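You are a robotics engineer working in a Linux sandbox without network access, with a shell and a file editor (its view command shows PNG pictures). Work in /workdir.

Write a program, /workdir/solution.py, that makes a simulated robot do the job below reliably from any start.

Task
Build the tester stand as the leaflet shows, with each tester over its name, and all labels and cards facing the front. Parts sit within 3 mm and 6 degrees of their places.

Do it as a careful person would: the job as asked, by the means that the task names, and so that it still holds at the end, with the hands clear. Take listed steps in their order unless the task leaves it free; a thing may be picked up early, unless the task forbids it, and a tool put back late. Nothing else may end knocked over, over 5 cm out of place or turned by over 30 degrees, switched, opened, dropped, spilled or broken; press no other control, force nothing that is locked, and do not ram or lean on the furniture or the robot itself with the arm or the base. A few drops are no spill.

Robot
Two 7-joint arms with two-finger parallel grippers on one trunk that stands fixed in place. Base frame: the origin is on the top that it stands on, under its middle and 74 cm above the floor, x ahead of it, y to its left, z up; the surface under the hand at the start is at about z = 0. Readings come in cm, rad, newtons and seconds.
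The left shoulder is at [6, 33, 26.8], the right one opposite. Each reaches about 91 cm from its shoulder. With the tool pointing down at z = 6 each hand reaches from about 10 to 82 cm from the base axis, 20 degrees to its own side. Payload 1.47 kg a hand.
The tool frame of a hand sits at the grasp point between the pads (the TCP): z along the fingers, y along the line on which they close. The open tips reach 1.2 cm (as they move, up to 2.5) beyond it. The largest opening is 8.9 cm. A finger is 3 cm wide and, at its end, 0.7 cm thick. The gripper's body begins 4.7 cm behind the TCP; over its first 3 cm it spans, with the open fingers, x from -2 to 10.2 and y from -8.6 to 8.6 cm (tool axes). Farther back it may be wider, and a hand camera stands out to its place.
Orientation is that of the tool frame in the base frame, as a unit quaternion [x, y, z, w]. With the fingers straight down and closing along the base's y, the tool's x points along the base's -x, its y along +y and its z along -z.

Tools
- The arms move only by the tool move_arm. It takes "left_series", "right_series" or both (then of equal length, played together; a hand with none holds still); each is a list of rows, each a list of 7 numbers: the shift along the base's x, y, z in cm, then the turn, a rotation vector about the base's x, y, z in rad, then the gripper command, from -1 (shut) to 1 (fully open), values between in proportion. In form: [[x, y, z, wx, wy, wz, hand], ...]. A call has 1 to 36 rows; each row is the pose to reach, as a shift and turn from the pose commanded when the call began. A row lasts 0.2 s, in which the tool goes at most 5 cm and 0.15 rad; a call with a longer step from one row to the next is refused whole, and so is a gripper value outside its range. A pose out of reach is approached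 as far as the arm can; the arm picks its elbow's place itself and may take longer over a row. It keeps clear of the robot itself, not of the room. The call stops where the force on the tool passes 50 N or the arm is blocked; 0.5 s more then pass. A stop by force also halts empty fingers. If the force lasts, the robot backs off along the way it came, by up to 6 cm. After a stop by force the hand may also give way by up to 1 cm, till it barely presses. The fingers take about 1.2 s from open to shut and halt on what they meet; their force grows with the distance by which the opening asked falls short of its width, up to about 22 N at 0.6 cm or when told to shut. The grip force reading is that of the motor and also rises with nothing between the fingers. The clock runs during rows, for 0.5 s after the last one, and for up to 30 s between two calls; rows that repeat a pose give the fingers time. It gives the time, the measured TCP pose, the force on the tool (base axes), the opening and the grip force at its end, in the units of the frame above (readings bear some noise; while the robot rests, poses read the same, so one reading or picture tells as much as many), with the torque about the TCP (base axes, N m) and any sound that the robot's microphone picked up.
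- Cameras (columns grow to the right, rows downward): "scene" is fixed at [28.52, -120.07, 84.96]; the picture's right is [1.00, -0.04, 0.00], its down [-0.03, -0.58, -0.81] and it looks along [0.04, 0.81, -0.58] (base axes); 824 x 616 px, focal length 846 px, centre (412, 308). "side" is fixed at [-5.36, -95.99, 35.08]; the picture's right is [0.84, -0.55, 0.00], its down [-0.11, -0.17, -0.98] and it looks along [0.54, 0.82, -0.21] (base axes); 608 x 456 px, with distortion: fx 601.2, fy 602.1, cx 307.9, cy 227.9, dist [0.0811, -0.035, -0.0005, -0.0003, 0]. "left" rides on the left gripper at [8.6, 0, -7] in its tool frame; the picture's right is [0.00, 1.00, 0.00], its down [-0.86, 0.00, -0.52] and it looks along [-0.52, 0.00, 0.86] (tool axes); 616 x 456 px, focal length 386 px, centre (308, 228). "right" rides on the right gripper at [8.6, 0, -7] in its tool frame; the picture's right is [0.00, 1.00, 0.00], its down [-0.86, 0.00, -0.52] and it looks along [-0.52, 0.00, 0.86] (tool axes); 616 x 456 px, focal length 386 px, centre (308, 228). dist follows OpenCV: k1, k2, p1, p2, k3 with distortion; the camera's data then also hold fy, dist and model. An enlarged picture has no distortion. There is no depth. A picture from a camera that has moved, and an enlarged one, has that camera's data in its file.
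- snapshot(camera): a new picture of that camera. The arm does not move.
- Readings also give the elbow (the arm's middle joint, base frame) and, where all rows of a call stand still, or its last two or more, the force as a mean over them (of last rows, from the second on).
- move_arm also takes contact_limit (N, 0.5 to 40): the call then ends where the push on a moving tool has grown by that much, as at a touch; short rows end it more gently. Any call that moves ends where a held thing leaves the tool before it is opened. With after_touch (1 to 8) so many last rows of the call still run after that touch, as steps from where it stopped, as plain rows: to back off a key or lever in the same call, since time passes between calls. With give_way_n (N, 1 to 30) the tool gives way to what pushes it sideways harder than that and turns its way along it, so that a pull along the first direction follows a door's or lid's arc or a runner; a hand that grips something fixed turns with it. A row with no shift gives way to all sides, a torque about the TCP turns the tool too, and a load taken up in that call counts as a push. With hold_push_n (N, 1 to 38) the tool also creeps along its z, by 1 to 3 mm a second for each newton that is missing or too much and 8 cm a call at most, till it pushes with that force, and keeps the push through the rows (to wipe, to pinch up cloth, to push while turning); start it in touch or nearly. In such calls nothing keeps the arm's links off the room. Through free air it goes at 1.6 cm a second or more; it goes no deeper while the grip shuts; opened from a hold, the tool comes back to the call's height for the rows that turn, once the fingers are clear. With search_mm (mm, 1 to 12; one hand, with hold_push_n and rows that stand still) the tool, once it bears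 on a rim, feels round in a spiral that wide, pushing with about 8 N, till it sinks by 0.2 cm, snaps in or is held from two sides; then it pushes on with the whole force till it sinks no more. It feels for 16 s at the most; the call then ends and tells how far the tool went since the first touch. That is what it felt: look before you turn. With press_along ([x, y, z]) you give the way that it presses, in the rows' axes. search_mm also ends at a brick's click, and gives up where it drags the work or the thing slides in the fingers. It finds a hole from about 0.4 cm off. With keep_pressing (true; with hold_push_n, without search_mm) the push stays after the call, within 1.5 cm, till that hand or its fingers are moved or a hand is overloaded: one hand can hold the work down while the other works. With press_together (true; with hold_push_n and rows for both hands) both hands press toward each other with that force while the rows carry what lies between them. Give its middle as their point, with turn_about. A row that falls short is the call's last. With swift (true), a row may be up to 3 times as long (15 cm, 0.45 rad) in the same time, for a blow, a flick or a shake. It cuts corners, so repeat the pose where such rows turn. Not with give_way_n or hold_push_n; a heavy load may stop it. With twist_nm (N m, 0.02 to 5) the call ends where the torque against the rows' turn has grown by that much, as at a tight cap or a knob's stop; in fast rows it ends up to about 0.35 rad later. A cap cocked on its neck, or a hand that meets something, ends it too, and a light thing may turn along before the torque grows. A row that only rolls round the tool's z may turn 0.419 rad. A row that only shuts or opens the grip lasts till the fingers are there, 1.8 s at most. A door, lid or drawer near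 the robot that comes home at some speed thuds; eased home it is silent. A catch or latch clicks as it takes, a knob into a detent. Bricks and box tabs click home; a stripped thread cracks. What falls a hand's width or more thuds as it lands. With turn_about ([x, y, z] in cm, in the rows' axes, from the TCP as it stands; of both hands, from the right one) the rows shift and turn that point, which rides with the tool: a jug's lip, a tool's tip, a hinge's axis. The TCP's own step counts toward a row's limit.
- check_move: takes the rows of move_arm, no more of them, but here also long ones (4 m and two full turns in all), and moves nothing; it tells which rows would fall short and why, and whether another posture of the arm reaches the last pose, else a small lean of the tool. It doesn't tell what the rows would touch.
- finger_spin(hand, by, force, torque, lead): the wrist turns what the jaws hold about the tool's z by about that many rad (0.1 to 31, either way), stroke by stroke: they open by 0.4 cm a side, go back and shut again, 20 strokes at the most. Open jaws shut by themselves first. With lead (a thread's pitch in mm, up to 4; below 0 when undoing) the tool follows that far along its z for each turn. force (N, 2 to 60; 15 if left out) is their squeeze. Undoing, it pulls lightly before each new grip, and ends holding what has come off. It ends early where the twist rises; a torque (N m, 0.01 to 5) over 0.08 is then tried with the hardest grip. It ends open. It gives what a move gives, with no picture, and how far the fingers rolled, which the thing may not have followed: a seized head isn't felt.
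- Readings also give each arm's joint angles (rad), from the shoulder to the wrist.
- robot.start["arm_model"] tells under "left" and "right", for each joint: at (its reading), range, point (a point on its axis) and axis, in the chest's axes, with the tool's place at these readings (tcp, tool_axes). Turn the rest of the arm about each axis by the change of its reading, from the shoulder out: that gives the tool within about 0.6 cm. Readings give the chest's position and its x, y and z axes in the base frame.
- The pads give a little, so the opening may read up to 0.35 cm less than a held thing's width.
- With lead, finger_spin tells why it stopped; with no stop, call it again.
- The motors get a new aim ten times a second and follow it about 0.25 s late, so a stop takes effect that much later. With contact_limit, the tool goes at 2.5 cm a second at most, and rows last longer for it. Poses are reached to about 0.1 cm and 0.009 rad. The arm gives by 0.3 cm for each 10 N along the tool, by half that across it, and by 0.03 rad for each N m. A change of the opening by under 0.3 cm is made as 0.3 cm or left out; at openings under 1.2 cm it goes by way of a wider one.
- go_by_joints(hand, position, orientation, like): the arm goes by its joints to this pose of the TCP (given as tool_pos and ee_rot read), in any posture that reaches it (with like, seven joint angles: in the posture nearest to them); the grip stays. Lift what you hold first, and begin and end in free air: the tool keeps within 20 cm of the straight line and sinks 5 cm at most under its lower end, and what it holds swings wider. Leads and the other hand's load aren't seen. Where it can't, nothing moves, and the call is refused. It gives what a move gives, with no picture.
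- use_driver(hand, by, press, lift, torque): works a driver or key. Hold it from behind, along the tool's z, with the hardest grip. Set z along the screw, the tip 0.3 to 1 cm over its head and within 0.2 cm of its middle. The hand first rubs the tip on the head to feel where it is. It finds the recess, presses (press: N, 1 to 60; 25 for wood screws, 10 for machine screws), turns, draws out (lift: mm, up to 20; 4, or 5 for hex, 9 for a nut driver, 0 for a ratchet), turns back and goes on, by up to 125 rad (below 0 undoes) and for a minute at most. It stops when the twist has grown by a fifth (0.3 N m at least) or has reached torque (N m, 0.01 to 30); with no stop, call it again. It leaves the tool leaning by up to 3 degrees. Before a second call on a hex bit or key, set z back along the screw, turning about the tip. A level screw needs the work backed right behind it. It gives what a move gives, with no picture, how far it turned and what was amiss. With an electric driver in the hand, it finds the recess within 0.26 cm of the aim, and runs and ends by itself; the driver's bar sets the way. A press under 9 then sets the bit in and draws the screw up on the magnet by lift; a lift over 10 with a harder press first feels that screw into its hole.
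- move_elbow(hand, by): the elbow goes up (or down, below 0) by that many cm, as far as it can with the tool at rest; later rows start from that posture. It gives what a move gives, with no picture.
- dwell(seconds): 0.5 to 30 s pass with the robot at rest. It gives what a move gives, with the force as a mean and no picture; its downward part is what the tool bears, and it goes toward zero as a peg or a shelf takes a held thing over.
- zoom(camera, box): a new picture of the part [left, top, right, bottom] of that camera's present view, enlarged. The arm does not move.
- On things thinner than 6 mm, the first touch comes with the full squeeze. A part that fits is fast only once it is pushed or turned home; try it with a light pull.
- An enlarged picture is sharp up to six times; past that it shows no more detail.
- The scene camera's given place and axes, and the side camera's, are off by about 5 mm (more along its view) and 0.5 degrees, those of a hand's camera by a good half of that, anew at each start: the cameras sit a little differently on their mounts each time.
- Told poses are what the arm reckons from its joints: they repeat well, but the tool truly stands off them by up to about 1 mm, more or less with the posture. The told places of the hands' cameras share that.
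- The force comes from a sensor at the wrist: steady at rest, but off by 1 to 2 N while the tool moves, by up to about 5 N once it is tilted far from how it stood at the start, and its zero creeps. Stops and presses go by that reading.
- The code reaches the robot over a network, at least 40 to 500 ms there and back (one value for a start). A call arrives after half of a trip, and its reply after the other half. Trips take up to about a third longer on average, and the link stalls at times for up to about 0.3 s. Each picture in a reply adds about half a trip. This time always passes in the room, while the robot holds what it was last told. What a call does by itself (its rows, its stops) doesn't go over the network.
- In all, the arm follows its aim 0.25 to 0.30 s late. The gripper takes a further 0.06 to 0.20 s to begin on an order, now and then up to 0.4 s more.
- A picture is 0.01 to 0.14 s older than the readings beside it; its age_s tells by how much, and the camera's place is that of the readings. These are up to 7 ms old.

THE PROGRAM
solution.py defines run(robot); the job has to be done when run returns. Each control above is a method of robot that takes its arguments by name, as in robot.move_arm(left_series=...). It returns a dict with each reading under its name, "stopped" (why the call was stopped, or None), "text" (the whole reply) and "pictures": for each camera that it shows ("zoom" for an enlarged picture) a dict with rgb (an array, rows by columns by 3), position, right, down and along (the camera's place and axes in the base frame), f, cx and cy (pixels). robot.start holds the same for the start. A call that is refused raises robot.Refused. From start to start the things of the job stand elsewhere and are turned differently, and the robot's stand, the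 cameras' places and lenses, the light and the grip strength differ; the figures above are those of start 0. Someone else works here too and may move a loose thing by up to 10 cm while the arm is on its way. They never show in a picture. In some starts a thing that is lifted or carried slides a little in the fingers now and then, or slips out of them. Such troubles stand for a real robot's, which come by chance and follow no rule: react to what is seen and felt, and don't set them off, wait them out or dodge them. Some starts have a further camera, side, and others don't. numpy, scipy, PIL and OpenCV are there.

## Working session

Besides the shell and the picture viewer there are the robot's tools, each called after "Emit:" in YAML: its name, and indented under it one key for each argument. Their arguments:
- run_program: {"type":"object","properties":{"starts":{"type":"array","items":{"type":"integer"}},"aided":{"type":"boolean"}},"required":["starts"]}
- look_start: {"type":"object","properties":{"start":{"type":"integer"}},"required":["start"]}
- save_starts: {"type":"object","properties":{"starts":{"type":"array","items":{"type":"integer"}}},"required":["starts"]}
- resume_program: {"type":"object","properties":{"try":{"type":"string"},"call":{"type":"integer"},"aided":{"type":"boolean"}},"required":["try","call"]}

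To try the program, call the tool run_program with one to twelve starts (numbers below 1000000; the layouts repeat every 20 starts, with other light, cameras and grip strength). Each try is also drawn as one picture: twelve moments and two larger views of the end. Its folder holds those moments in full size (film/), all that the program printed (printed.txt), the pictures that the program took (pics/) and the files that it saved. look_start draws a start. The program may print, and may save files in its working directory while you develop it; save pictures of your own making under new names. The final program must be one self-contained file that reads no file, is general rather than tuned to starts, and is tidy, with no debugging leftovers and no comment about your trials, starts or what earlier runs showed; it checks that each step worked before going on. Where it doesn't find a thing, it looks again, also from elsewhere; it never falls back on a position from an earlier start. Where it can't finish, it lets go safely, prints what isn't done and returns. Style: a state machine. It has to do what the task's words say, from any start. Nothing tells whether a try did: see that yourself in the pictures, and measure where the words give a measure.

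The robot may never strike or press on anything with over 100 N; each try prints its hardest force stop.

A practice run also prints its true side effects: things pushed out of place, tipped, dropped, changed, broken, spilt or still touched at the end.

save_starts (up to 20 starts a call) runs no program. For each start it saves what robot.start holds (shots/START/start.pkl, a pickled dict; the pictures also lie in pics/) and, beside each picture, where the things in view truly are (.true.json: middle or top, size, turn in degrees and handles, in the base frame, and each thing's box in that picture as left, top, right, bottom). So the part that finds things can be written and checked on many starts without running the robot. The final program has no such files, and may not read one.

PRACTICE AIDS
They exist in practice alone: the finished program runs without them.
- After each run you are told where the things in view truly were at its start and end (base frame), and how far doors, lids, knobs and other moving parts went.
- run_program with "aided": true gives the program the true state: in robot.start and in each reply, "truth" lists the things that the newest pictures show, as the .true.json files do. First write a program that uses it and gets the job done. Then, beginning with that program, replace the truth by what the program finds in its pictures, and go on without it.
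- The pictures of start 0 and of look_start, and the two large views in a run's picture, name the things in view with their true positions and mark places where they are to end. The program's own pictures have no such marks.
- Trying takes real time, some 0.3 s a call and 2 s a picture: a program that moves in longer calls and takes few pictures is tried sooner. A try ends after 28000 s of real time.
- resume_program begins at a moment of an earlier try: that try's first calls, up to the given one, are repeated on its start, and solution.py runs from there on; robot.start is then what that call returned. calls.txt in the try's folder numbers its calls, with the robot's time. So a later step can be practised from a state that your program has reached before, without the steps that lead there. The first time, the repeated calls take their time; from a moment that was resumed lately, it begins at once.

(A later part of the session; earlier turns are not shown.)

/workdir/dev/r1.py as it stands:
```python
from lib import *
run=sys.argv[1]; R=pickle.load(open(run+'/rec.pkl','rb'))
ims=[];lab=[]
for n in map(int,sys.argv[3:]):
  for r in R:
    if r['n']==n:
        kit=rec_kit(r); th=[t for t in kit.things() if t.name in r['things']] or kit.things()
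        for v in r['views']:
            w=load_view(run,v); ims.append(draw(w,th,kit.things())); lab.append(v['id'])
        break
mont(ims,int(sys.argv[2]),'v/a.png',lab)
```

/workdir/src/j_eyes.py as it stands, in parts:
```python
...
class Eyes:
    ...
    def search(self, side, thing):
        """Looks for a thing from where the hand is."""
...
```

Emit:
run_program:
  starts: [1,2,3,4,5,6,7,8,9,10]
  aided: true

```text
start 1: the program ran to its end; ended at 168 s after 102 calls; force stops 0; side effects: none; picture: runs/011_start1/film.png
truly, at the start (base frame, cm): tester stand middle [22.7, -5.2, 1.2], turned -97.0 degrees; plinth middle [18.9, -27.2, 2.2], turned 5.0 degrees; night lotion tester middle [31.3, -33.3, 5.9], turned -90.0 degrees; hand lotion tester middle [22.5, -35.3, 5.4], turned 165.0 degrees; foot talc tester middle [33.3, -26.7, 4.8], turned 39.0 degrees; grooved post middle [25.0, 28.4, 5.8], turned -86.0 degrees; grooved post middle [25.9, 15.4, 5.8], turned -86.0 degrees; header card middle [32.1, 22.3, 9.3], turned -86.0 degrees; price ticket middle [20.1, 21.5, 2.7], turned -86.0 degrees; tester stand leaflet middle [51.7, -41.4, 13.3], turned -92.0 degrees; baby t-shirt middle [49.1, -2.0, 3.8], its own corners (two of the hem, then the upper outer ends) [[44.3, -5.6, 0.6], [47.6, -4.2, 0.6], [57.3, -7.1, 1.1], [45.5, 7.2, 0.5]], the middle of its top edge [57.2, 2.5, 1.1], 24% lying open; linen basket middle [48.5, -1.0, 3.5], turned -90.0 degrees; tester board middle [26.5, -28.5, 0.3], turned -90.0 degrees; card board middle [25.9, 21.9, 1.9], turned -86.0 degrees
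truly, at the end (base frame, cm): tester stand middle [22.7, -5.2, 1.2], turned -97.0 degrees; plinth middle [18.9, -27.2, 2.2], turned 5.0 degrees; night lotion tester middle [31.3, -33.3, 5.9], turned -90.0 degrees; hand lotion tester middle [22.5, -35.3, 5.4], turned 165.0 degrees; foot talc tester middle [33.3, -26.7, 4.8], turned 39.0 degrees; grooved post middle [25.0, 28.4, 5.8], turned -86.0 degrees; grooved post middle [25.9, 15.4, 5.8], turned -86.0 degrees; header card middle [32.1, 22.3, 9.3], turned -86.0 degrees; price ticket middle [20.1, 21.5, 2.7], turned -86.0 degrees; tester board middle [26.5, -28.5, 0.3], turned -90.0 degrees; baby t-shirt middle [49.1, -2.0, 3.8], its own corners (two of the hem, then the upper outer ends) [[44.3, -5.6, 0.6], [47.6, -4.2, 0.6], [57.3, -7.1, 1.1], [45.5, 7.2, 0.5]], the middle of its top edge [57.2, 2.5, 1.1], 24% lying open; linen basket middle [48.5, -1.0, 3.5], turned -90.0 degrees; tester stand leaflet middle [51.7, -41.4, 13.3], turned -92.0 degrees; card board middle [25.9, 21.9, 1.9], turned -86.0 degrees

start 2: the program ran to its end; ended at 150 s after 101 calls; force stops 0; side effects: none; picture: runs/011_start2/film.png
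truly, at the start (base frame, cm): tester stand middle [33.0, 6.6, 1.2], turned -95.0 degrees; plinth middle [23.9, -11.8, 2.2], turned -4.0 degrees; night lotion tester middle [34.5, -22.8, 5.9], turned -79.0 degrees; hand lotion tester middle [25.1, -24.5, 5.4], turned -79.0 degrees; foot talc tester middle [32.8, -13.6, 4.8], turned -79.0 degrees; grooved post middle [29.9, 39.1, 5.8], turned -87.0 degrees; grooved post middle [30.6, 26.2, 5.8], turned -87.0 degrees; header card middle [37.0, 33.0, 9.3], turned -87.0 degrees; price ticket middle [25.0, 32.4, 2.7], turned -87.0 degrees; tester board middle [28.9, -18.9, 0.3], turned -79.0 degrees; tester stand leaflet middle [51.6, -33.2, 13.3], turned -92.0 degrees; card board middle [30.8, 32.7, 1.9], turned -87.0 degrees; baby t-shirt middle [54.1, 7.9, 3.8], its own corners (two of the hem, then the upper outer ends) [[49.3, 4.4, 0.6], [52.6, 5.8, 0.6], [62.3, 2.9, 1.1], [50.5, 17.2, 0.5]], the middle of its top edge [62.2, 12.4, 1.1], 24% lying open; linen basket middle [53.5, 9.0, 3.5], turned -90.0 degrees
truly, at the end (base frame, cm): tester stand middle [33.0, 6.6, 1.2], turned -95.0 degrees; plinth middle [23.9, -11.8, 2.2], turned -4.0 degrees; night lotion tester middle [34.5, -22.8, 5.9], turned -79.0 degrees; hand lotion tester middle [25.1, -24.5, 5.4], turned -79.0 degrees; foot talc tester middle [32.8, -13.6, 4.8], turned -79.0 degrees; grooved post middle [29.9, 39.1, 5.8], turned -87.0 degrees; grooved post middle [30.6, 26.2, 5.8], turned -87.0 degrees; header card middle [37.0, 33.0, 9.3], turned -87.0 degrees; price ticket middle [25.0, 32.4, 2.7], turned -87.0 degrees; tester board middle [28.9, -18.9, 0.3], turned -79.0 degrees; baby t-shirt middle [54.1, 7.9, 3.8], its own corners (two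 of the hem, then the upper outer ends) [[49.3, 4.4, 0.6], [52.6, 5.8, 0.6], [62.3, 2.9, 1.1], [50.5, 17.2, 0.5]], the middle of its top edge [62.2, 12.4, 1.1], 24% lying open; tester stand leaflet middle [51.6, -33.2, 13.3], turned -92.0 degrees; linen basket middle [53.5, 9.0, 3.5], turned -90.0 degrees; card board middle [30.8, 32.7, 1.9], turned -87.0 degrees

start 3: the program crashed; ended at 38 s after 27 calls; force stops 0; side effects: none; picture: runs/011_start3/film.png
truly, at the start (base frame, cm): tester stand middle [25.7, 0.7, 1.2], turned -93.0 degrees; plinth middle [22.9, -18.3, 2.2], turned -95.0 degrees; night lotion tester middle [31.7, -26.7, 5.9], turned -90.0 degrees; hand lotion tester middle [22.1, -26.8, 5.4], turned -90.0 degrees; foot talc tester middle [33.7, -15.7, 4.8], turned 146.0 degrees; grooved post middle [26.1, 35.0, 5.8], turned -96.0 degrees; grooved post middle [24.6, 22.1, 5.8], turned -96.0 degrees; header card middle [32.0, 27.8, 9.3], turned -96.0 degrees; price ticket middle [20.1, 29.1, 2.7], turned -96.0 degrees; tester stand leaflet middle [53.0, -38.6, 13.3], turned -99.0 degrees; baby t-shirt middle [49.1, 3.0, 3.8], its own corners (two of the hem, then the upper outer ends) [[44.3, -0.6, 0.6], [47.6, 0.8, 0.6], [57.3, -2.1, 1.1], [45.5, 12.2, 0.5]], the middle of its top edge [57.2, 7.5, 1.1], 24% lying open; tester board middle [26.9, -21.9, 0.3], turned -90.0 degrees; linen basket middle [48.5, 4.0, 3.5], turned -90.0 degrees; card board middle [25.8, 28.5, 1.9], turned -96.0 degrees
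truly, at the end (base frame, cm): tester stand middle [25.7, 0.7, 1.2], turned -93.0 degrees; plinth middle [22.9, -18.3, 2.2], turned -95.0 degrees; night lotion tester middle [31.7, -26.7, 5.9], turned -90.0 degrees; hand lotion tester middle [22.1, -26.8, 5.4], turned -90.0 degrees; foot talc tester middle [33.7, -15.7, 4.8], turned 146.0 degrees; grooved post middle [26.1, 35.0, 5.8], turned -96.0 degrees; grooved post middle [24.6, 22.1, 5.8], turned -96.0 degrees; header card middle [32.0, 27.8, 9.3], turned -96.0 degrees; price ticket middle [20.1, 29.1, 2.7], turned -96.0 degrees; card board middle [25.8, 28.5, 1.9], turned -96.0 degrees; screw collar middle [26.0, -70.0, 13.5], turned -90.0 degrees; lotion pump middle [26.0, -70.0, 12.0], turned -90.0 degrees; tester stand leaflet middle [53.0, -38.6, 13.3], turned -99.0 degrees; bulk lotion bottle middle [26.0, -70.0, 6.9], turned -90.0 degrees
Traceback (most recent call last):
  File "solution.py", line 1754, in run
    try: JOB.run()
         ~~~~~~~^^
  File "solution.py", line 1775, in probe
    job.survey(); eyes,kit=job.eyes,job.kit
    ~~~~~~~~~~^^
  File "solution.py", line 1736, in g
    try: r=f(s,*a)
           ~^^^^^^
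  File "solution.py", line 1455, in survey
    eyes.find(kit.stand, [side])
    ~~~~~~~~~^^^^^^^^^^^^^^^^^^^
  File "solution.py", line 1280, in find
    raise Trouble(f"the {thing.name} is not to be seen")
<run_path>.Trouble: the stand is not to be seen

start 4: the program ran to its end; ended at 130 s after 105 calls; force stops 0; side effects: none; picture: runs/011_start4/film.png
truly, at the start (base frame, cm): tester stand middle [22.6, -2.9, 1.2], turned -78.0 degrees; night lotion tester middle [29.4, -31.7, 5.9], turned -94.0 degrees; hand lotion tester middle [19.8, -31.1, 5.4], turned -94.0 degrees; foot talc tester middle [30.0, -22.4, 4.8], turned -94.0 degrees; grooved post middle [26.2, 29.5, 5.8], turned -90.0 degrees; grooved post middle [26.2, 16.5, 5.8], turned -90.0 degrees; header card middle [32.9, 23.0, 9.3], turned -90.0 degrees; price ticket middle [20.9, 23.0, 2.7], turned -90.0 degrees; tester stand leaflet middle [47.9, -39.7, 13.3], turned -97.0 degrees; baby t-shirt middle [49.1, -2.0, 3.8], its own corners (two of the hem, then the upper outer ends) [[44.3, -5.6, 0.6], [47.6, -4.2, 0.6], [57.3, -7.1, 1.1], [45.5, 7.2, 0.5]], the middle of its top edge [57.2, 2.5, 1.1], 24% lying open; linen basket middle [48.5, -1.0, 3.5], turned -90.0 degrees; tester board middle [24.9, -26.6, 0.3], turned -94.0 degrees; card board middle [26.7, 23.0, 1.9], turned -90.0 degrees
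truly, at the end (base frame, cm): tester stand middle [22.6, -2.9, 1.2], turned -78.0 degrees; plinth middle [17.1, -22.3, 2.2], turned 140.0 degrees; night lotion tester middle [29.4, -31.7, 5.9], turned -94.0 degrees; hand lotion tester middle [19.8, -31.1, 5.4], turned -94.0 degrees; foot talc tester middle [30.0, -22.4, 4.8], turned -94.0 degrees; grooved post middle [26.2, 29.5, 5.8], turned -90.0 degrees; grooved post middle [26.2, 16.5, 5.8], turned -90.0 degrees; header card middle [32.9, 23.0, 9.3], turned -90.0 degrees; price ticket middle [20.9, 23.0, 2.7], turned -90.0 degrees; tester board middle [24.9, -26.6, 0.3], turned -94.0 degrees; baby t-shirt middle [49.1, -2.0, 3.8], its own corners (two of the hem, then the upper outer ends) [[44.3, -5.6, 0.6], [47.6, -4.2, 0.6], [57.3, -7.1, 1.1], [45.5, 7.2, 0.5]], the middle of its top edge [57.2, 2.5, 1.1], 24% lying open; linen basket middle [48.5, -1.0, 3.5], turned -90.0 degrees; tester stand leaflet middle [47.9, -39.7, 13.3], turned -97.0 degrees

start 5: the program ran to its end; ended at 239 s after 121 calls; force stops 0; side effects: none; picture: runs/011_start5/film.png
truly, at the start (base frame, cm): tester stand middle [23.4, 13.5, 1.2], turned -89.0 degrees; plinth middle [22.1, -5.2, 2.2], turned -148.0 degrees; night lotion tester middle [31.6, -15.1, 5.9], turned 87.0 degrees; hand lotion tester middle [21.7, -17.5, 5.4], turned -85.0 degrees; foot talc tester middle [30.5, -7.4, 4.8], turned -85.0 degrees; grooved post middle [26.0, 43.0, 5.8], turned -90.0 degrees; grooved post middle [26.0, 30.0, 5.8], turned -90.0 degrees; header card middle [32.7, 36.5, 9.3], turned -90.0 degrees; price ticket middle [20.7, 36.5, 2.7], turned -90.0 degrees; baby t-shirt middle [49.1, 12.9, 3.8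], its own corners (two of the hem, then the upper outer ends) [[44.3, 9.4, 0.6], [47.6, 10.8, 0.6], [57.3, 7.9, 1.1], [45.5, 22.2, 0.5]], the middle of its top edge [57.2, 17.4, 1.1], 24% lying open; linen basket middle [48.5, 14.0, 3.5], turned -90.0 degrees; card board middle [26.5, 36.5, 1.9], turned -90.0 degrees; tester stand leaflet middle [54.7, -24.9, 13.3], turned -95.0 degrees; tester board middle [26.1, -12.3, 0.3], turned -85.0 degrees
truly, at the end (base frame, cm): tester stand middle [23.4, 13.5, 1.2], turned -89.0 degrees; plinth middle [22.1, -5.2, 2.2], turned -148.0 degrees; night lotion tester middle [31.6, -15.1, 5.9], turned 87.0 degrees; hand lotion tester middle [21.7, -17.5, 5.4], turned -85.0 degrees; foot talc tester middle [30.5, -7.4, 4.8], turned -85.0 degrees; grooved post middle [26.0, 43.0, 5.8], turned -90.0 degrees; grooved post middle [26.0, 30.0, 5.8], turned -90.0 degrees; header card middle [32.7, 36.5, 9.3], turned -90.0 degrees; price ticket middle [20.7, 36.5, 2.7], turned -90.0 degrees; tester board middle [26.1, -12.3, 0.3], turned -85.0 degrees; baby t-shirt middle [49.1, 12.9, 3.8], its own corners (two of the hem, then the upper outer ends) [[44.3, 9.4, 0.6], [47.6, 10.8, 0.6], [57.3, 7.9, 1.1], [45.5, 22.2, 0.5]], the middle of its top edge [57.2, 17.4, 1.1], 24% lying open; linen basket middle [48.5, 14.0, 3.5], turned -90.0 degrees; tester stand leaflet middle [54.7, -24.9, 13.3], turned -95.0 degrees; card board middle [26.5, 36.5, 1.9], turned -90.0 degrees

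start 6: the program ran to its end; ended at 152 s after 108 calls; force stops 0; side effects: none; picture: runs/011_start6/film.png
truly, at the start (base frame, cm): tester stand middle [18.9, 0.8, 1.2], turned -97.0 degrees; plinth middle [19.9, -19.4, 2.2], turned -32.0 degrees; night lotion tester middle [26.3, -28.3, 5.9], turned -90.0 degrees; hand lotion tester middle [16.7, -28.3, 5.4], turned -90.0 degrees; foot talc tester middle [26.3, -19.0, 4.8], turned -90.0 degrees; grooved post middle [21.0, 33.0, 5.8], turned -90.0 degrees; grooved post middle [21.0, 20.0, 5.8], turned -90.0 degrees; header card middle [27.7, 26.5, 9.3], turned -90.0 degrees; price ticket middle [15.7, 26.5, 2.7], turned -90.0 degrees; baby t-shirt middle [44.1, 3.0, 3.8], its own corners (two of the hem, then the upper outer ends) [[39.3, -0.6, 0.6], [42.6, 0.8, 0.6], [52.3, -2.1, 1.1], [40.5, 12.2, 0.5]], the middle of its top edge [52.2, 7.5, 1.1], 24% lying open; linen basket middle [43.5, 4.0, 3.5], turned -90.0 degrees; card board middle [21.5, 26.5, 1.9], turned -90.0 degrees; tester stand leaflet middle [48.5, -38.2, 13.3], turned -83.0 degrees; tester board middle [21.5, -23.5, 0.3], turned -90.0 degrees
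truly, at the end (base frame, cm): tester stand middle [18.9, 0.8, 1.2], turned -97.0 degrees; plinth middle [19.9, -19.4, 2.2], turned -32.0 degrees; night lotion tester middle [26.3, -28.3, 5.9], turned -90.0 degrees; hand lotion tester middle [16.7, -28.3, 5.4], turned -90.0 degrees; foot talc tester middle [26.3, -19.0, 4.8], turned -90.0 degrees; grooved post middle [21.0, 33.0, 5.8], turned -90.0 degrees; grooved post middle [21.0, 20.0, 5.8], turned -90.0 degrees; header card middle [27.7, 26.5, 9.3], turned -90.0 degrees; price ticket middle [15.7, 26.5, 2.7], turned -90.0 degrees; tester board middle [21.5, -23.5, 0.3], turned -90.0 degrees; baby t-shirt middle [44.1, 3.0, 3.8], its own corners (two of the hem, then the upper outer ends) [[39.3, -0.6, 0.6], [42.6, 0.8, 0.6], [52.3, -2.1, 1.1], [40.5, 12.2, 0.5]], the middle of its top edge [52.2, 7.5, 1.1], 24% lying open; linen basket middle [43.5, 4.0, 3.5], turned -90.0 degrees; tester stand leaflet middle [48.5, -38.2, 13.3], turned -83.0 degrees

start 7: the program ran to its end; ended at 176 s after 109 calls; force stops 0; side effects: none; picture: runs/011_start7/film.png
truly, at the start (base frame, cm): tester stand middle [26.1, 2.7, 1.2], turned -79.0 degrees; plinth middle [17.6, -17.7, 2.2], turned -178.0 degrees; night lotion tester middle [27.8, -29.3, 5.9], turned -2.0 degrees; hand lotion tester middle [19.4, -26.6, 5.4], turned -98.0 degrees; foot talc tester middle [30.3, -18.7, 4.8], turned -98.0 degrees; grooved post middle [26.0, 33.0, 5.8], turned -90.0 degrees; grooved post middle [26.0, 20.0, 5.8], turned -90.0 degrees; header card middle [32.7, 26.5, 9.3], turned -90.0 degrees; price ticket middle [20.7, 26.5, 2.7], turned -90.0 degrees; baby t-shirt middle [49.1, 3.0, 3.8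], its own corners (two of the hem, then the upper outer ends) [[44.3, -0.6, 0.6], [47.6, 0.8, 0.6], [57.3, -2.1, 1.1], [45.5, 12.2, 0.5]], the middle of its top edge [57.2, 7.5, 1.1], 24% lying open; card board middle [26.5, 26.5, 1.9], turned -90.0 degrees; linen basket middle [48.5, 4.0, 3.5], turned -90.0 degrees; tester board middle [24.9, -22.5, 0.3], turned -98.0 degrees; tester stand leaflet middle [54.2, -37.7, 13.3], turned -79.0 degrees
truly, at the end (base frame, cm): tester stand middle [26.1, 2.7, 1.2], turned -79.0 degrees; plinth middle [17.6, -17.7, 2.2], turned -178.0 degrees; night lotion tester middle [27.8, -29.3, 5.9], turned -2.0 degrees; hand lotion tester middle [19.4, -26.6, 5.4], turned -98.0 degrees; foot talc tester middle [30.3, -18.7, 4.8], turned -98.0 degrees; grooved post middle [26.0, 33.0, 5.8], turned -90.0 degrees; grooved post middle [26.0, 20.0, 5.8], turned -90.0 degrees; header card middle [32.7, 26.5, 9.3], turned -90.0 degrees; price ticket middle [20.7, 26.5, 2.7], turned -90.0 degrees; tester stand leaflet middle [54.2, -37.7, 13.3], turned -79.0 degrees; pump head middle [26.0, -72.0, 18.9], turned -90.0 degrees; screw collar middle [26.0, -70.0, 13.5], turned -90.0 degrees; lotion pump middle [26.0, -70.0, 12.0], turned -90.0 degrees; tester board middle [24.9, -22.5, 0.3], turned -98.0 degrees; bulk lotion bottle middle [26.0, -70.0, 6.9], turned -90.0 degrees; card board middle [26.5, 26.5, 1.9], turned -90.0 degrees

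start 8: the program ran to its end; ended at 154 s after 108 calls; force stops 0; side effects: none; picture: runs/011_start8/film.png
truly, at the start (base frame, cm): tester stand middle [33.4, 8.2, 1.2], turned -88.0 degrees; plinth middle [26.6, -14.3, 2.2], turned -113.0 degrees; night lotion tester middle [32.4, -26.4, 5.9], turned -43.0 degrees; hand lotion tester middle [26.2, -24.8, 5.4], turned 78.0 degrees; foot talc tester middle [32.4, -14.8, 4.8], turned -91.0 degrees; grooved post middle [30.1, 37.7, 5.8], turned -88.0 degrees; grooved post middle [30.4, 24.8, 5.8], turned -88.0 degrees; header card middle [37.0, 31.4, 9.3], turned -88.0 degrees; price ticket middle [25.0, 31.1, 2.7], turned -88.0 degrees; card board middle [30.8, 31.3, 1.9], turned -88.0 degrees; tester board middle [27.6, -19.2, 0.3], turned -91.0 degrees; baby t-shirt middle [54.1, 7.9, 3.8], its own corners (two of the hem, then the upper outer ends) [[49.3, 4.4, 0.6], [52.6, 5.8, 0.6], [62.3, 2.9, 1.1], [50.5, 17.2, 0.5]], the middle of its top edge [62.2, 12.4, 1.1], 24% lying open; linen basket middle [53.5, 9.0, 3.5], turned -90.0 degrees; tester stand leaflet middle [56.8, -33.2, 13.3], turned -84.0 degrees
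truly, at the end (base frame, cm): tester stand middle [33.4, 8.2, 1.2], turned -88.0 degrees; plinth middle [26.6, -14.3, 2.2], turned -113.0 degrees; night lotion tester middle [32.4, -26.4, 5.9], turned -43.0 degrees; hand lotion tester middle [26.2, -24.8, 5.4], turned 78.0 degrees; foot talc tester middle [32.4, -14.8, 4.8], turned -91.0 degrees; grooved post middle [30.1, 37.7, 5.8], turned -88.0 degrees; grooved post middle [30.4, 24.8, 5.8], turned -88.0 degrees; header card middle [37.0, 31.4, 9.3], turned -88.0 degrees; price ticket middle [25.0, 31.1, 2.7], turned -88.0 degrees; tester stand leaflet middle [56.8, -33.2, 13.3], turned -84.0 degrees; pump head middle [31.0, -67.0, 18.9], turned -90.0 degrees; tester board middle [27.6, -19.2, 0.3], turned -91.0 degrees; screw collar middle [31.0, -65.0, 13.5], turned -90.0 degrees; lotion pump middle [31.0, -65.0, 12.0], turned -90.0 degrees; bulk lotion bottle middle [31.0, -65.0, 6.9], turned -90.0 degrees; card board middle [30.8, 31.3, 1.9], turned -88.0 degrees

start 9: the program ran to its end; ended at 169 s after 109 calls; force stops 0; side effects: none; picture: runs/011_start9/film.png
truly, at the start (base frame, cm): tester stand middle [25.0, 0.3, 1.2], turned -97.0 degrees; plinth middle [22.7, -17.6, 2.2], turned -49.0 degrees; night lotion tester middle [28.6, -28.8, 5.9], turned -91.0 degrees; hand lotion tester middle [19.0, -28.6, 5.4], turned -91.0 degrees; foot talc tester middle [28.8, -19.5, 4.8], turned -91.0 degrees; grooved post middle [26.2, 31.7, 5.8], turned -92.0 degrees; grooved post middle [25.7, 18.7, 5.8], turned -92.0 degrees; header card middle [32.6, 24.9, 9.3], turned -92.0 degrees; price ticket middle [20.7, 25.4, 2.7], turned -92.0 degrees; baby t-shirt middle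 [49.1, 3.0, 3.8], its own corners (two of the hem, then the upper outer ends) [[44.3, -0.6, 0.6], [47.6, 0.8, 0.6], [57.3, -2.1, 1.1], [45.5, 12.2, 0.5]], the middle of its top edge [57.2, 7.5, 1.1], 24% lying open; linen basket middle [48.5, 4.0, 3.5], turned -90.0 degrees; tester stand leaflet middle [52.3, -37.2, 13.3], turned -77.0 degrees; card board middle [26.5, 25.1, 1.9], turned -92.0 degrees; tester board middle [23.9, -23.9, 0.3], turned -91.0 degrees
truly, at the end (base frame, cm): tester stand middle [25.0, 0.3, 1.2], turned -97.0 degrees; plinth middle [22.7, -17.6, 2.2], turned -49.0 degrees; night lotion tester middle [28.6, -28.8, 5.9], turned -91.0 degrees; hand lotion tester middle [19.0, -28.6, 5.4], turned -91.0 degrees; foot talc tester middle [28.8, -19.5, 4.8], turned -91.0 degrees; grooved post middle [26.2, 31.7, 5.8], turned -92.0 degrees; grooved post middle [25.7, 18.7, 5.8], turned -92.0 degrees; header card middle [32.6, 24.9, 9.3], turned -92.0 degrees; price ticket middle [20.7, 25.4, 2.7], turned -92.0 degrees; tester board middle [23.9, -23.9, 0.3], turned -91.0 degrees; baby t-shirt middle [49.1, 3.0, 3.8], its own corners (two of the hem, then the upper outer ends) [[44.3, -0.6, 0.6], [47.6, 0.8, 0.6], [57.3, -2.1, 1.1], [45.5, 12.2, 0.5]], the middle of its top edge [57.2, 7.5, 1.1], 24% lying open; linen basket middle [48.5, 4.0, 3.5], turned -90.0 degrees; tester stand leaflet middle [52.3, -37.2, 13.3], turned -77.0 degrees

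start 10: the program ran to its end; ended at 140 s after 102 calls; force stops 0; side effects: none; picture: runs/011_start10/film.png
truly, at the start (base frame, cm): tester stand middle [27.1, -8.1, 1.2], turned -93.0 degrees; plinth middle [23.2, -30.4, 2.2], turned -179.0 degrees; night lotion tester middle [35.6, -38.9, 5.9], turned -166.0 degrees; hand lotion tester middle [26.7, -38.3, 5.4], turned -90.0 degrees; foot talc tester middle [34.3, -28.3, 4.8], turned -7.0 degrees; grooved post middle [30.4, 26.2, 5.8], turned -89.0 degrees; grooved post middle [30.7, 13.2, 5.8], turned -89.0 degrees; header card middle [37.2, 19.8, 9.3], turned -89.0 degrees; price ticket middle [25.2, 19.5, 2.7], turned -89.0 degrees; baby t-shirt middle [54.1, -7.0, 3.8], its own corners (two of the hem, then the upper outer ends) [[49.3, -10.6, 0.6], [52.6, -9.2, 0.6], [62.3, -12.1, 1.1], [50.5, 2.2, 0.5]], the middle of its top edge [62.2, -2.5, 1.1], 24% lying open; linen basket middle [53.5, -6.0, 3.5], turned -90.0 degrees; tester board middle [31.5, -33.5, 0.3], turned -90.0 degrees; card board middle [31.0, 19.7, 1.9], turned -89.0 degrees; tester stand leaflet middle [58.1, -44.8, 13.3], turned -86.0 degrees
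truly, at the end (base frame, cm): tester stand middle [27.1, -8.1, 1.2], turned -93.0 degrees; plinth middle [23.2, -30.4, 2.2], turned -179.0 degrees; night lotion tester middle [35.6, -38.9, 5.9], turned -166.0 degrees; hand lotion tester middle [26.7, -38.3, 5.4], turned -90.0 degrees; foot talc tester middle [34.3, -28.3, 4.8], turned -7.0 degrees; grooved post middle [30.4, 26.2, 5.8], turned -89.0 degrees; grooved post middle [30.7, 13.2, 5.8], turned -89.0 degrees; header card middle [37.2, 19.8, 9.3], turned -89.0 degrees; price ticket middle [25.2, 19.5, 2.7], turned -89.0 degrees; tester stand leaflet middle [58.1, -44.8, 13.3], turned -86.0 degrees; pump head middle [31.0, -82.0, 18.9], turned -90.0 degrees; screw collar middle [31.0, -80.0, 13.5], turned -90.0 degrees; lotion pump middle [31.0, -80.0, 12.0], turned -90.0 degrees; tester board middle [31.5, -33.5, 0.3], turned -90.0 degrees; bulk lotion bottle middle [31.0, -80.0, 6.9], turned -90.0 degrees
```

```bash
cd /workdir; cut -c1-200 runs/011_start3/log.txt; python3 dev/r1.py runs/011_start3 3 $(grep -o "#[0-9]* track" runs/011_start3/log.txt | tr -dc '0-9\n' | tr '\n' ' ')
```

```text
#0 t=0 rt=0 SURVEY 
    #6 track stand left -> False [25.85  0.55  0.  ] y-91.0 t0.0 err [ 0.15 -0.15  0.  ] dyaw 2.0 sup [0.19]
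    #10 track stand left -> False [25.85  0.55  0.  ] y-91.0 t0.0 err [ 0.15 -0.15  0.  ] dyaw 2.0 sup [0.2]
    #14 track stand left -> False [25.85  0.55  0.  ] y-91.0 t0.0 err [ 0.15 -0.15  0.  ] dyaw 2.0 sup [0.11]
    #18 track stand left -> False [25.85  0.55  0.  ] y-91.0 t0.0 err [ 0.15 -0.15  0.  ] dyaw 2.0 sup [0.18]
    #22 track stand left -> False [25.85  0.55  0.  ] y-91.0 t0.0 err [ 0.15 -0.15  0.  ] dyaw 2.0 sup [0.21]
    #27 track stand left -> False [25.85  0.55  0.  ] y-91.0 t0.0 err [ 0.15 -0.15  0.  ] dyaw 2.0 sup [0.31]
  TROUBLE the stand is not to be seen
```

View /workdir/v/a.png

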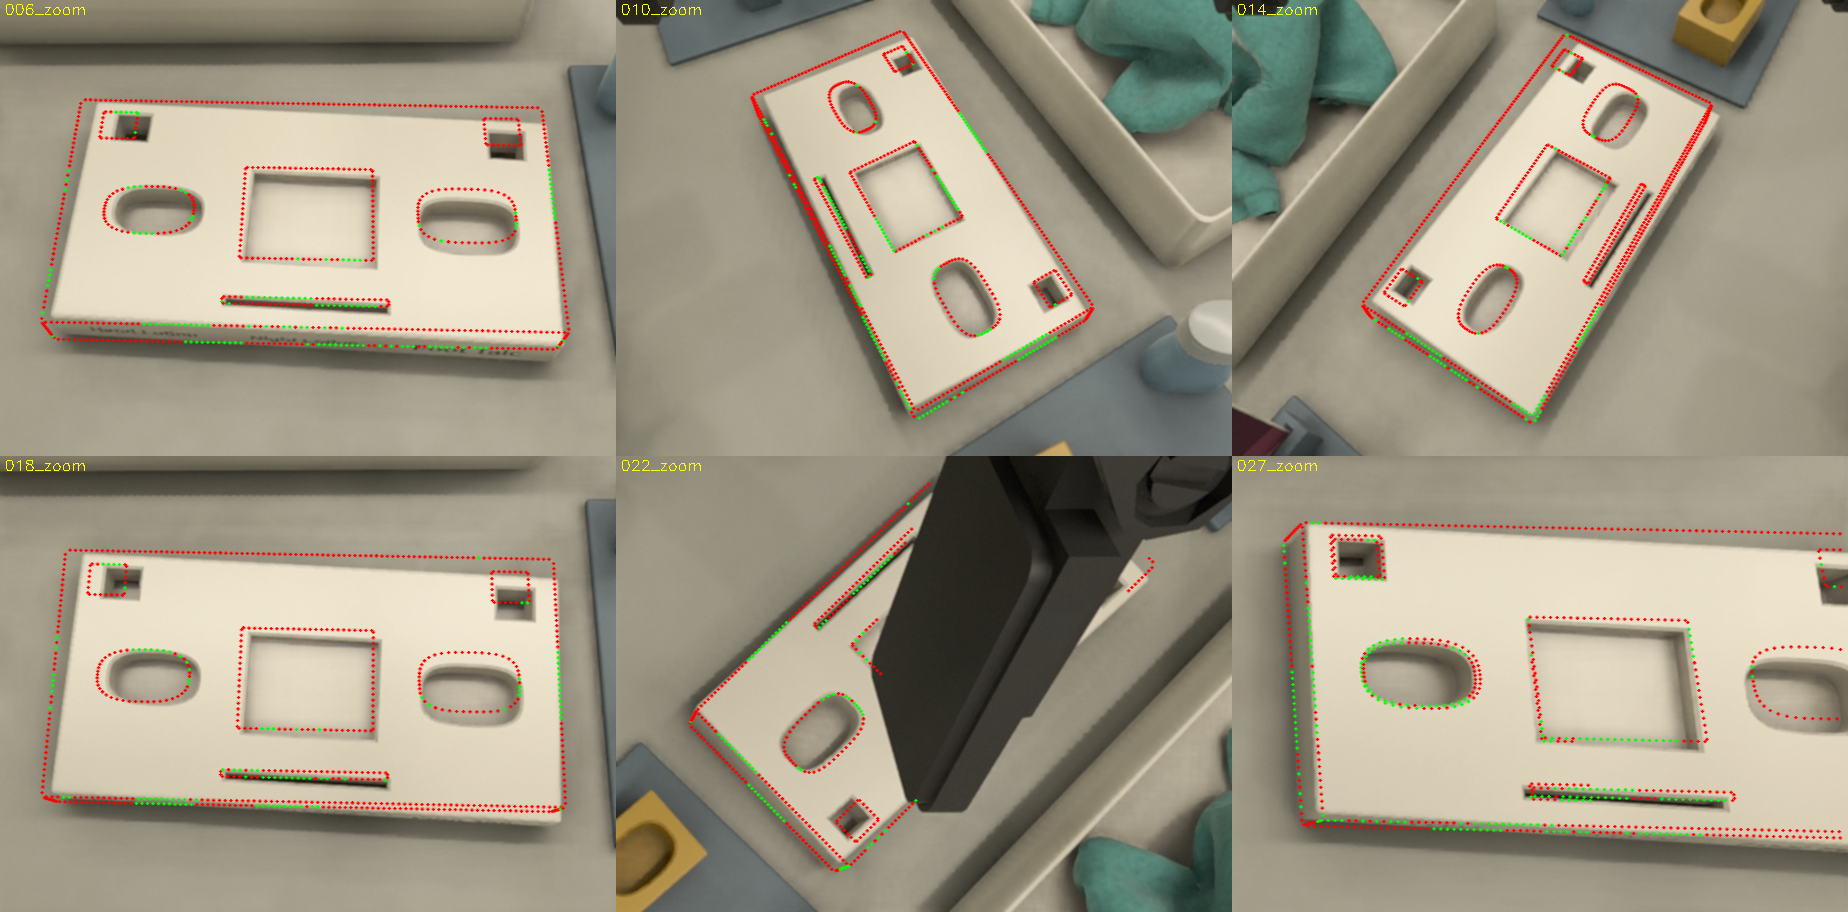

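```bash
cd /workdir && for r in runs/011_start*; do echo $r $(grep mounts $r/log.txt | cut -c9-) $(tail -1 $r/log.txt | cut -c1-8); grep -E "False|TROUBLE" $r/log.txt | cut -c1-170| head -4; done; cat runs/011_start*/log.txt | grep "True" | python3 -c "
import sys,re,collections,numpy as np
D=collections.defaultdict(list)
for l in sys.stdin:
    m=re.search(r'#\d+ (\w+) (.*) (left|right) -> True.*err \[(.*?)\] dyaw (\S+).*sup \[(.*)\]',l)
    if m: D[m[1],m[2]].append([*map(float,m[4].split()),(float(m[5])+90)%180-90,min(map(float,m[6].split(',')))])
np.set_printoptions(precision=2,suppress=True)
for k,v in D.items(): v=np.array(v); print(k,len(v),'mean',v.mean(0),'max',np.abs(v).max(0)[:4],'minsup',v[:,4].min())
"
```

```text
runs/011_start1 [array([ 0.08, -0.18, 0.45, 0.2 , -0.14, -0.02]), array([ 0.45, 0.04, -0.14, -0.09, 0.1 , 0.11])] #101
runs/011_start10 [array([-0.02, -0.27, 0.86, 0. , -0.19, -0.05]), array([ 0.1 , -0.12, -0.14, -0.06, 0.13, 0.01])] #101
runs/011_start2 [array([-0.08, 0.03, 0.27, 0.1 , 0.26, -0.26]), array([ 0. , 0.1 , -0.11, -0.01, 0.07, 0.16])] #100
runs/011_start3 TROUBL
    #6 track stand left -> False [25.85  0.55  0.  ] y-91.0 t0.0 err [ 0.15 -0.15  0.  ] dyaw 2.0 sup [0.19]
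    #10 track stand left -> False [25.85  0.55  0.  ] y-91.0 t0.0 err [ 0.15 -0.15  0.  ] dyaw 2.0 sup [0.2]
    #14 track stand left -> False [25.85  0.55  0.  ] y-91.0 t0.0 err [ 0.15 -0.15  0.  ] dyaw 2.0 sup [0.11]
    #18 track stand left -> False [25.85  0.55  0.  ] y-91.0 t0.0 err [ 0.15 -0.15  0.  ] dyaw 2.0 sup [0.18]
runs/011_start4 [array([ 0.16, -0.05, 0.26, 0.29, -0.02, 0.22]), array([-0.1 , 0.26, -0.47, 0.12, -0.01, 0.24])] #104
runs/011_start5 [array([ 0.06, -0.15, 0.03, -0.23, 0.14, -0.04]), array([-0.07, -0.23, -0.74, -0.32, -0.01, 0.12])] #120
    #28 track card board left -> False [26.65 36.35  0.  ] y-88.0 t0.0 err [ 0.15 -0.15  0.  ] dyaw 2.0 sup [0.28]
    #32 track card board left -> False [26.65 36.35  0.  ] y-88.0 t0.0 err [ 0.15 -0.15  0.  ] dyaw 2.0 sup [0.32]
    #38 track card board left -> False [26.65 36.35  0.  ] y-88.0 t0.0 err [ 0.15 -0.15  0.  ] dyaw 2.0 sup [0.25]
runs/011_start6 [array([-0.08, -0.02, -0.28, 0.28, 0.06, 0.23]), array([ 0.01, 0.16, -0.1 , 0.21, -0.19, 0.44])] #107
    #22 track card board left -> False [21.65 26.35  0.  ] y-88.0 t0.0 err [ 0.15 -0.15  0.  ] dyaw 2.0 sup [0.25]
    #26 track card board left -> False [21.65 26.35  0.  ] y-88.0 t0.0 err [ 0.15 -0.15  0.  ] dyaw 2.0 sup [0.28]
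runs/011_start7 [array([ 0.04, 0.37, -0.21, -0.06, -0.24, 0.31]), array([ 0.2 , 0.28, -0.22, -0.11, -0.06, 0.18])] #108
    #25 track card board left -> False [26.65 26.35  0.  ] y-88.0 t0.0 err [ 0.15 -0.15  0.  ] dyaw 2.0 sup [0.38]
runs/011_start8 [array([-0.31, -0.1 , 0.14, 0.53, -0.02, -0.07]), array([-0.08, 0.05, -0.09, -0.1 , -0.01, 0.48])] #107
runs/011_start9 [array([-0.01, -0.26, 0. , 0.11, 0.1 , 0.32]), array([-0.02, 0.13, 0.03, 0.03, 0.04, 0.14])] #108
('track', 'stand') 18 mean [ 0.03 -0.08 -0.01 -0.05  0.92] max [0.42 0.5  0.4  0.7 ] minsup 0.68
('calibrate', 'stand') 18 mean [ 0.   -0.04  0.   -0.14  0.92] max [0.13 0.12 0.   0.7 ] minsup 0.82
('track', 'card board') 9 mean [-0.04 -0.   -0.09 -0.04  0.71] max [0.12 0.1  0.13 0.4 ] minsup 0.65
('track', 'right post') 9 mean [-0.01 -0.03 -0.1   0.16  0.94] max [0.17 0.09 0.16 1.1 ] minsup 0.88
('track', 'left post') 9 mean [-0.01  0.03 -0.09 -0.27  0.94] max [0.14 0.12 0.13 1.2 ] minsup 0.84
('track', 'header card') 18 mean [ 0.13  0.06 -0.09 -0.06  0.95] max [0.27 0.21 0.17 0.6 ] minsup 0.77
('track', 'price ticket') 18 mean [-0.02 -0.   -0.09 -0.06  1.  ] max [0.12 0.09 0.13 0.6 ] minsup 0.97
('track', 'tester board') 9 mean [-0.01 -0.04  0.02 -0.07  0.82] max [0.14 0.14 0.05 0.4 ] minsup 0.72
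('track', 'plinth') 9 mean [-0.   -0.03  0.03  0.    0.99] max [0.12 0.11 0.04 0.5 ] minsup 0.99
('track', 'night lotion') 27 mean [ 0.   -0.01  0.02 -0.01  0.99] max [0.08 0.11 0.06 1.3 ] minsup 0.96
('track', 'foot talc') 27 mean [-0.01 -0.04  0.08  0.23  0.96] max [0.19 0.14 0.17 0.9 ] minsup 0.9
('track', 'hand lotion') 27 mean [-0.01 -0.02  0.11 -0.26  0.99] max [0.07 0.12 0.2  1.3 ] minsup 0.97
```

```bash
cd /workdir && grep "card board" runs/011_start[56]/log.txt | cut -c1-150; python3 dev/r1.py runs/011_start5 3 28 32 38 $(grep -o "#[0-9]* track card board left -> True" runs/011_start5/log.txt | tr -dc '0-9\n')
```

```text
runs/011_start5/log.txt:    #28 track card board left -> False [26.65 36.35  0.  ] y-88.0 t0.0 err [ 0.15 -0.15  0.  ] dyaw 2.0 sup [0.28]
runs/011_start5/log.txt:    #32 track card board left -> False [26.65 36.35  0.  ] y-88.0 t0.0 err [ 0.15 -0.15  0.  ] dyaw 2.0 sup [0.32]
runs/011_start5/log.txt:    #38 track card board left -> False [26.65 36.35  0.  ] y-88.0 t0.0 err [ 0.15 -0.15  0.  ] dyaw 2.0 sup [0.25]
runs/011_start5/log.txt:    #44 track card board left -> True [26.44 36.57 -0.05] y-89.8 t0.1 err [-0.06  0.07 -0.05] dyaw 0.2 sup [0.7]
runs/011_start6/log.txt:    #22 track card board left -> False [21.65 26.35  0.  ] y-88.0 t0.0 err [ 0.15 -0.15  0.  ] dyaw 2.0 sup [0.25]
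runs/011_start6/log.txt:    #26 track card board left -> False [21.65 26.35  0.  ] y-88.0 t0.0 err [ 0.15 -0.15  0.  ] dyaw 2.0 sup [0.28]
runs/011_start6/log.txt:    #32 track card board left -> True [21.49 26.53 -0.08] y-90.1 t0.3 err [-0.01  0.01 -0.08] dyaw -0.1 sup [0.68]
```

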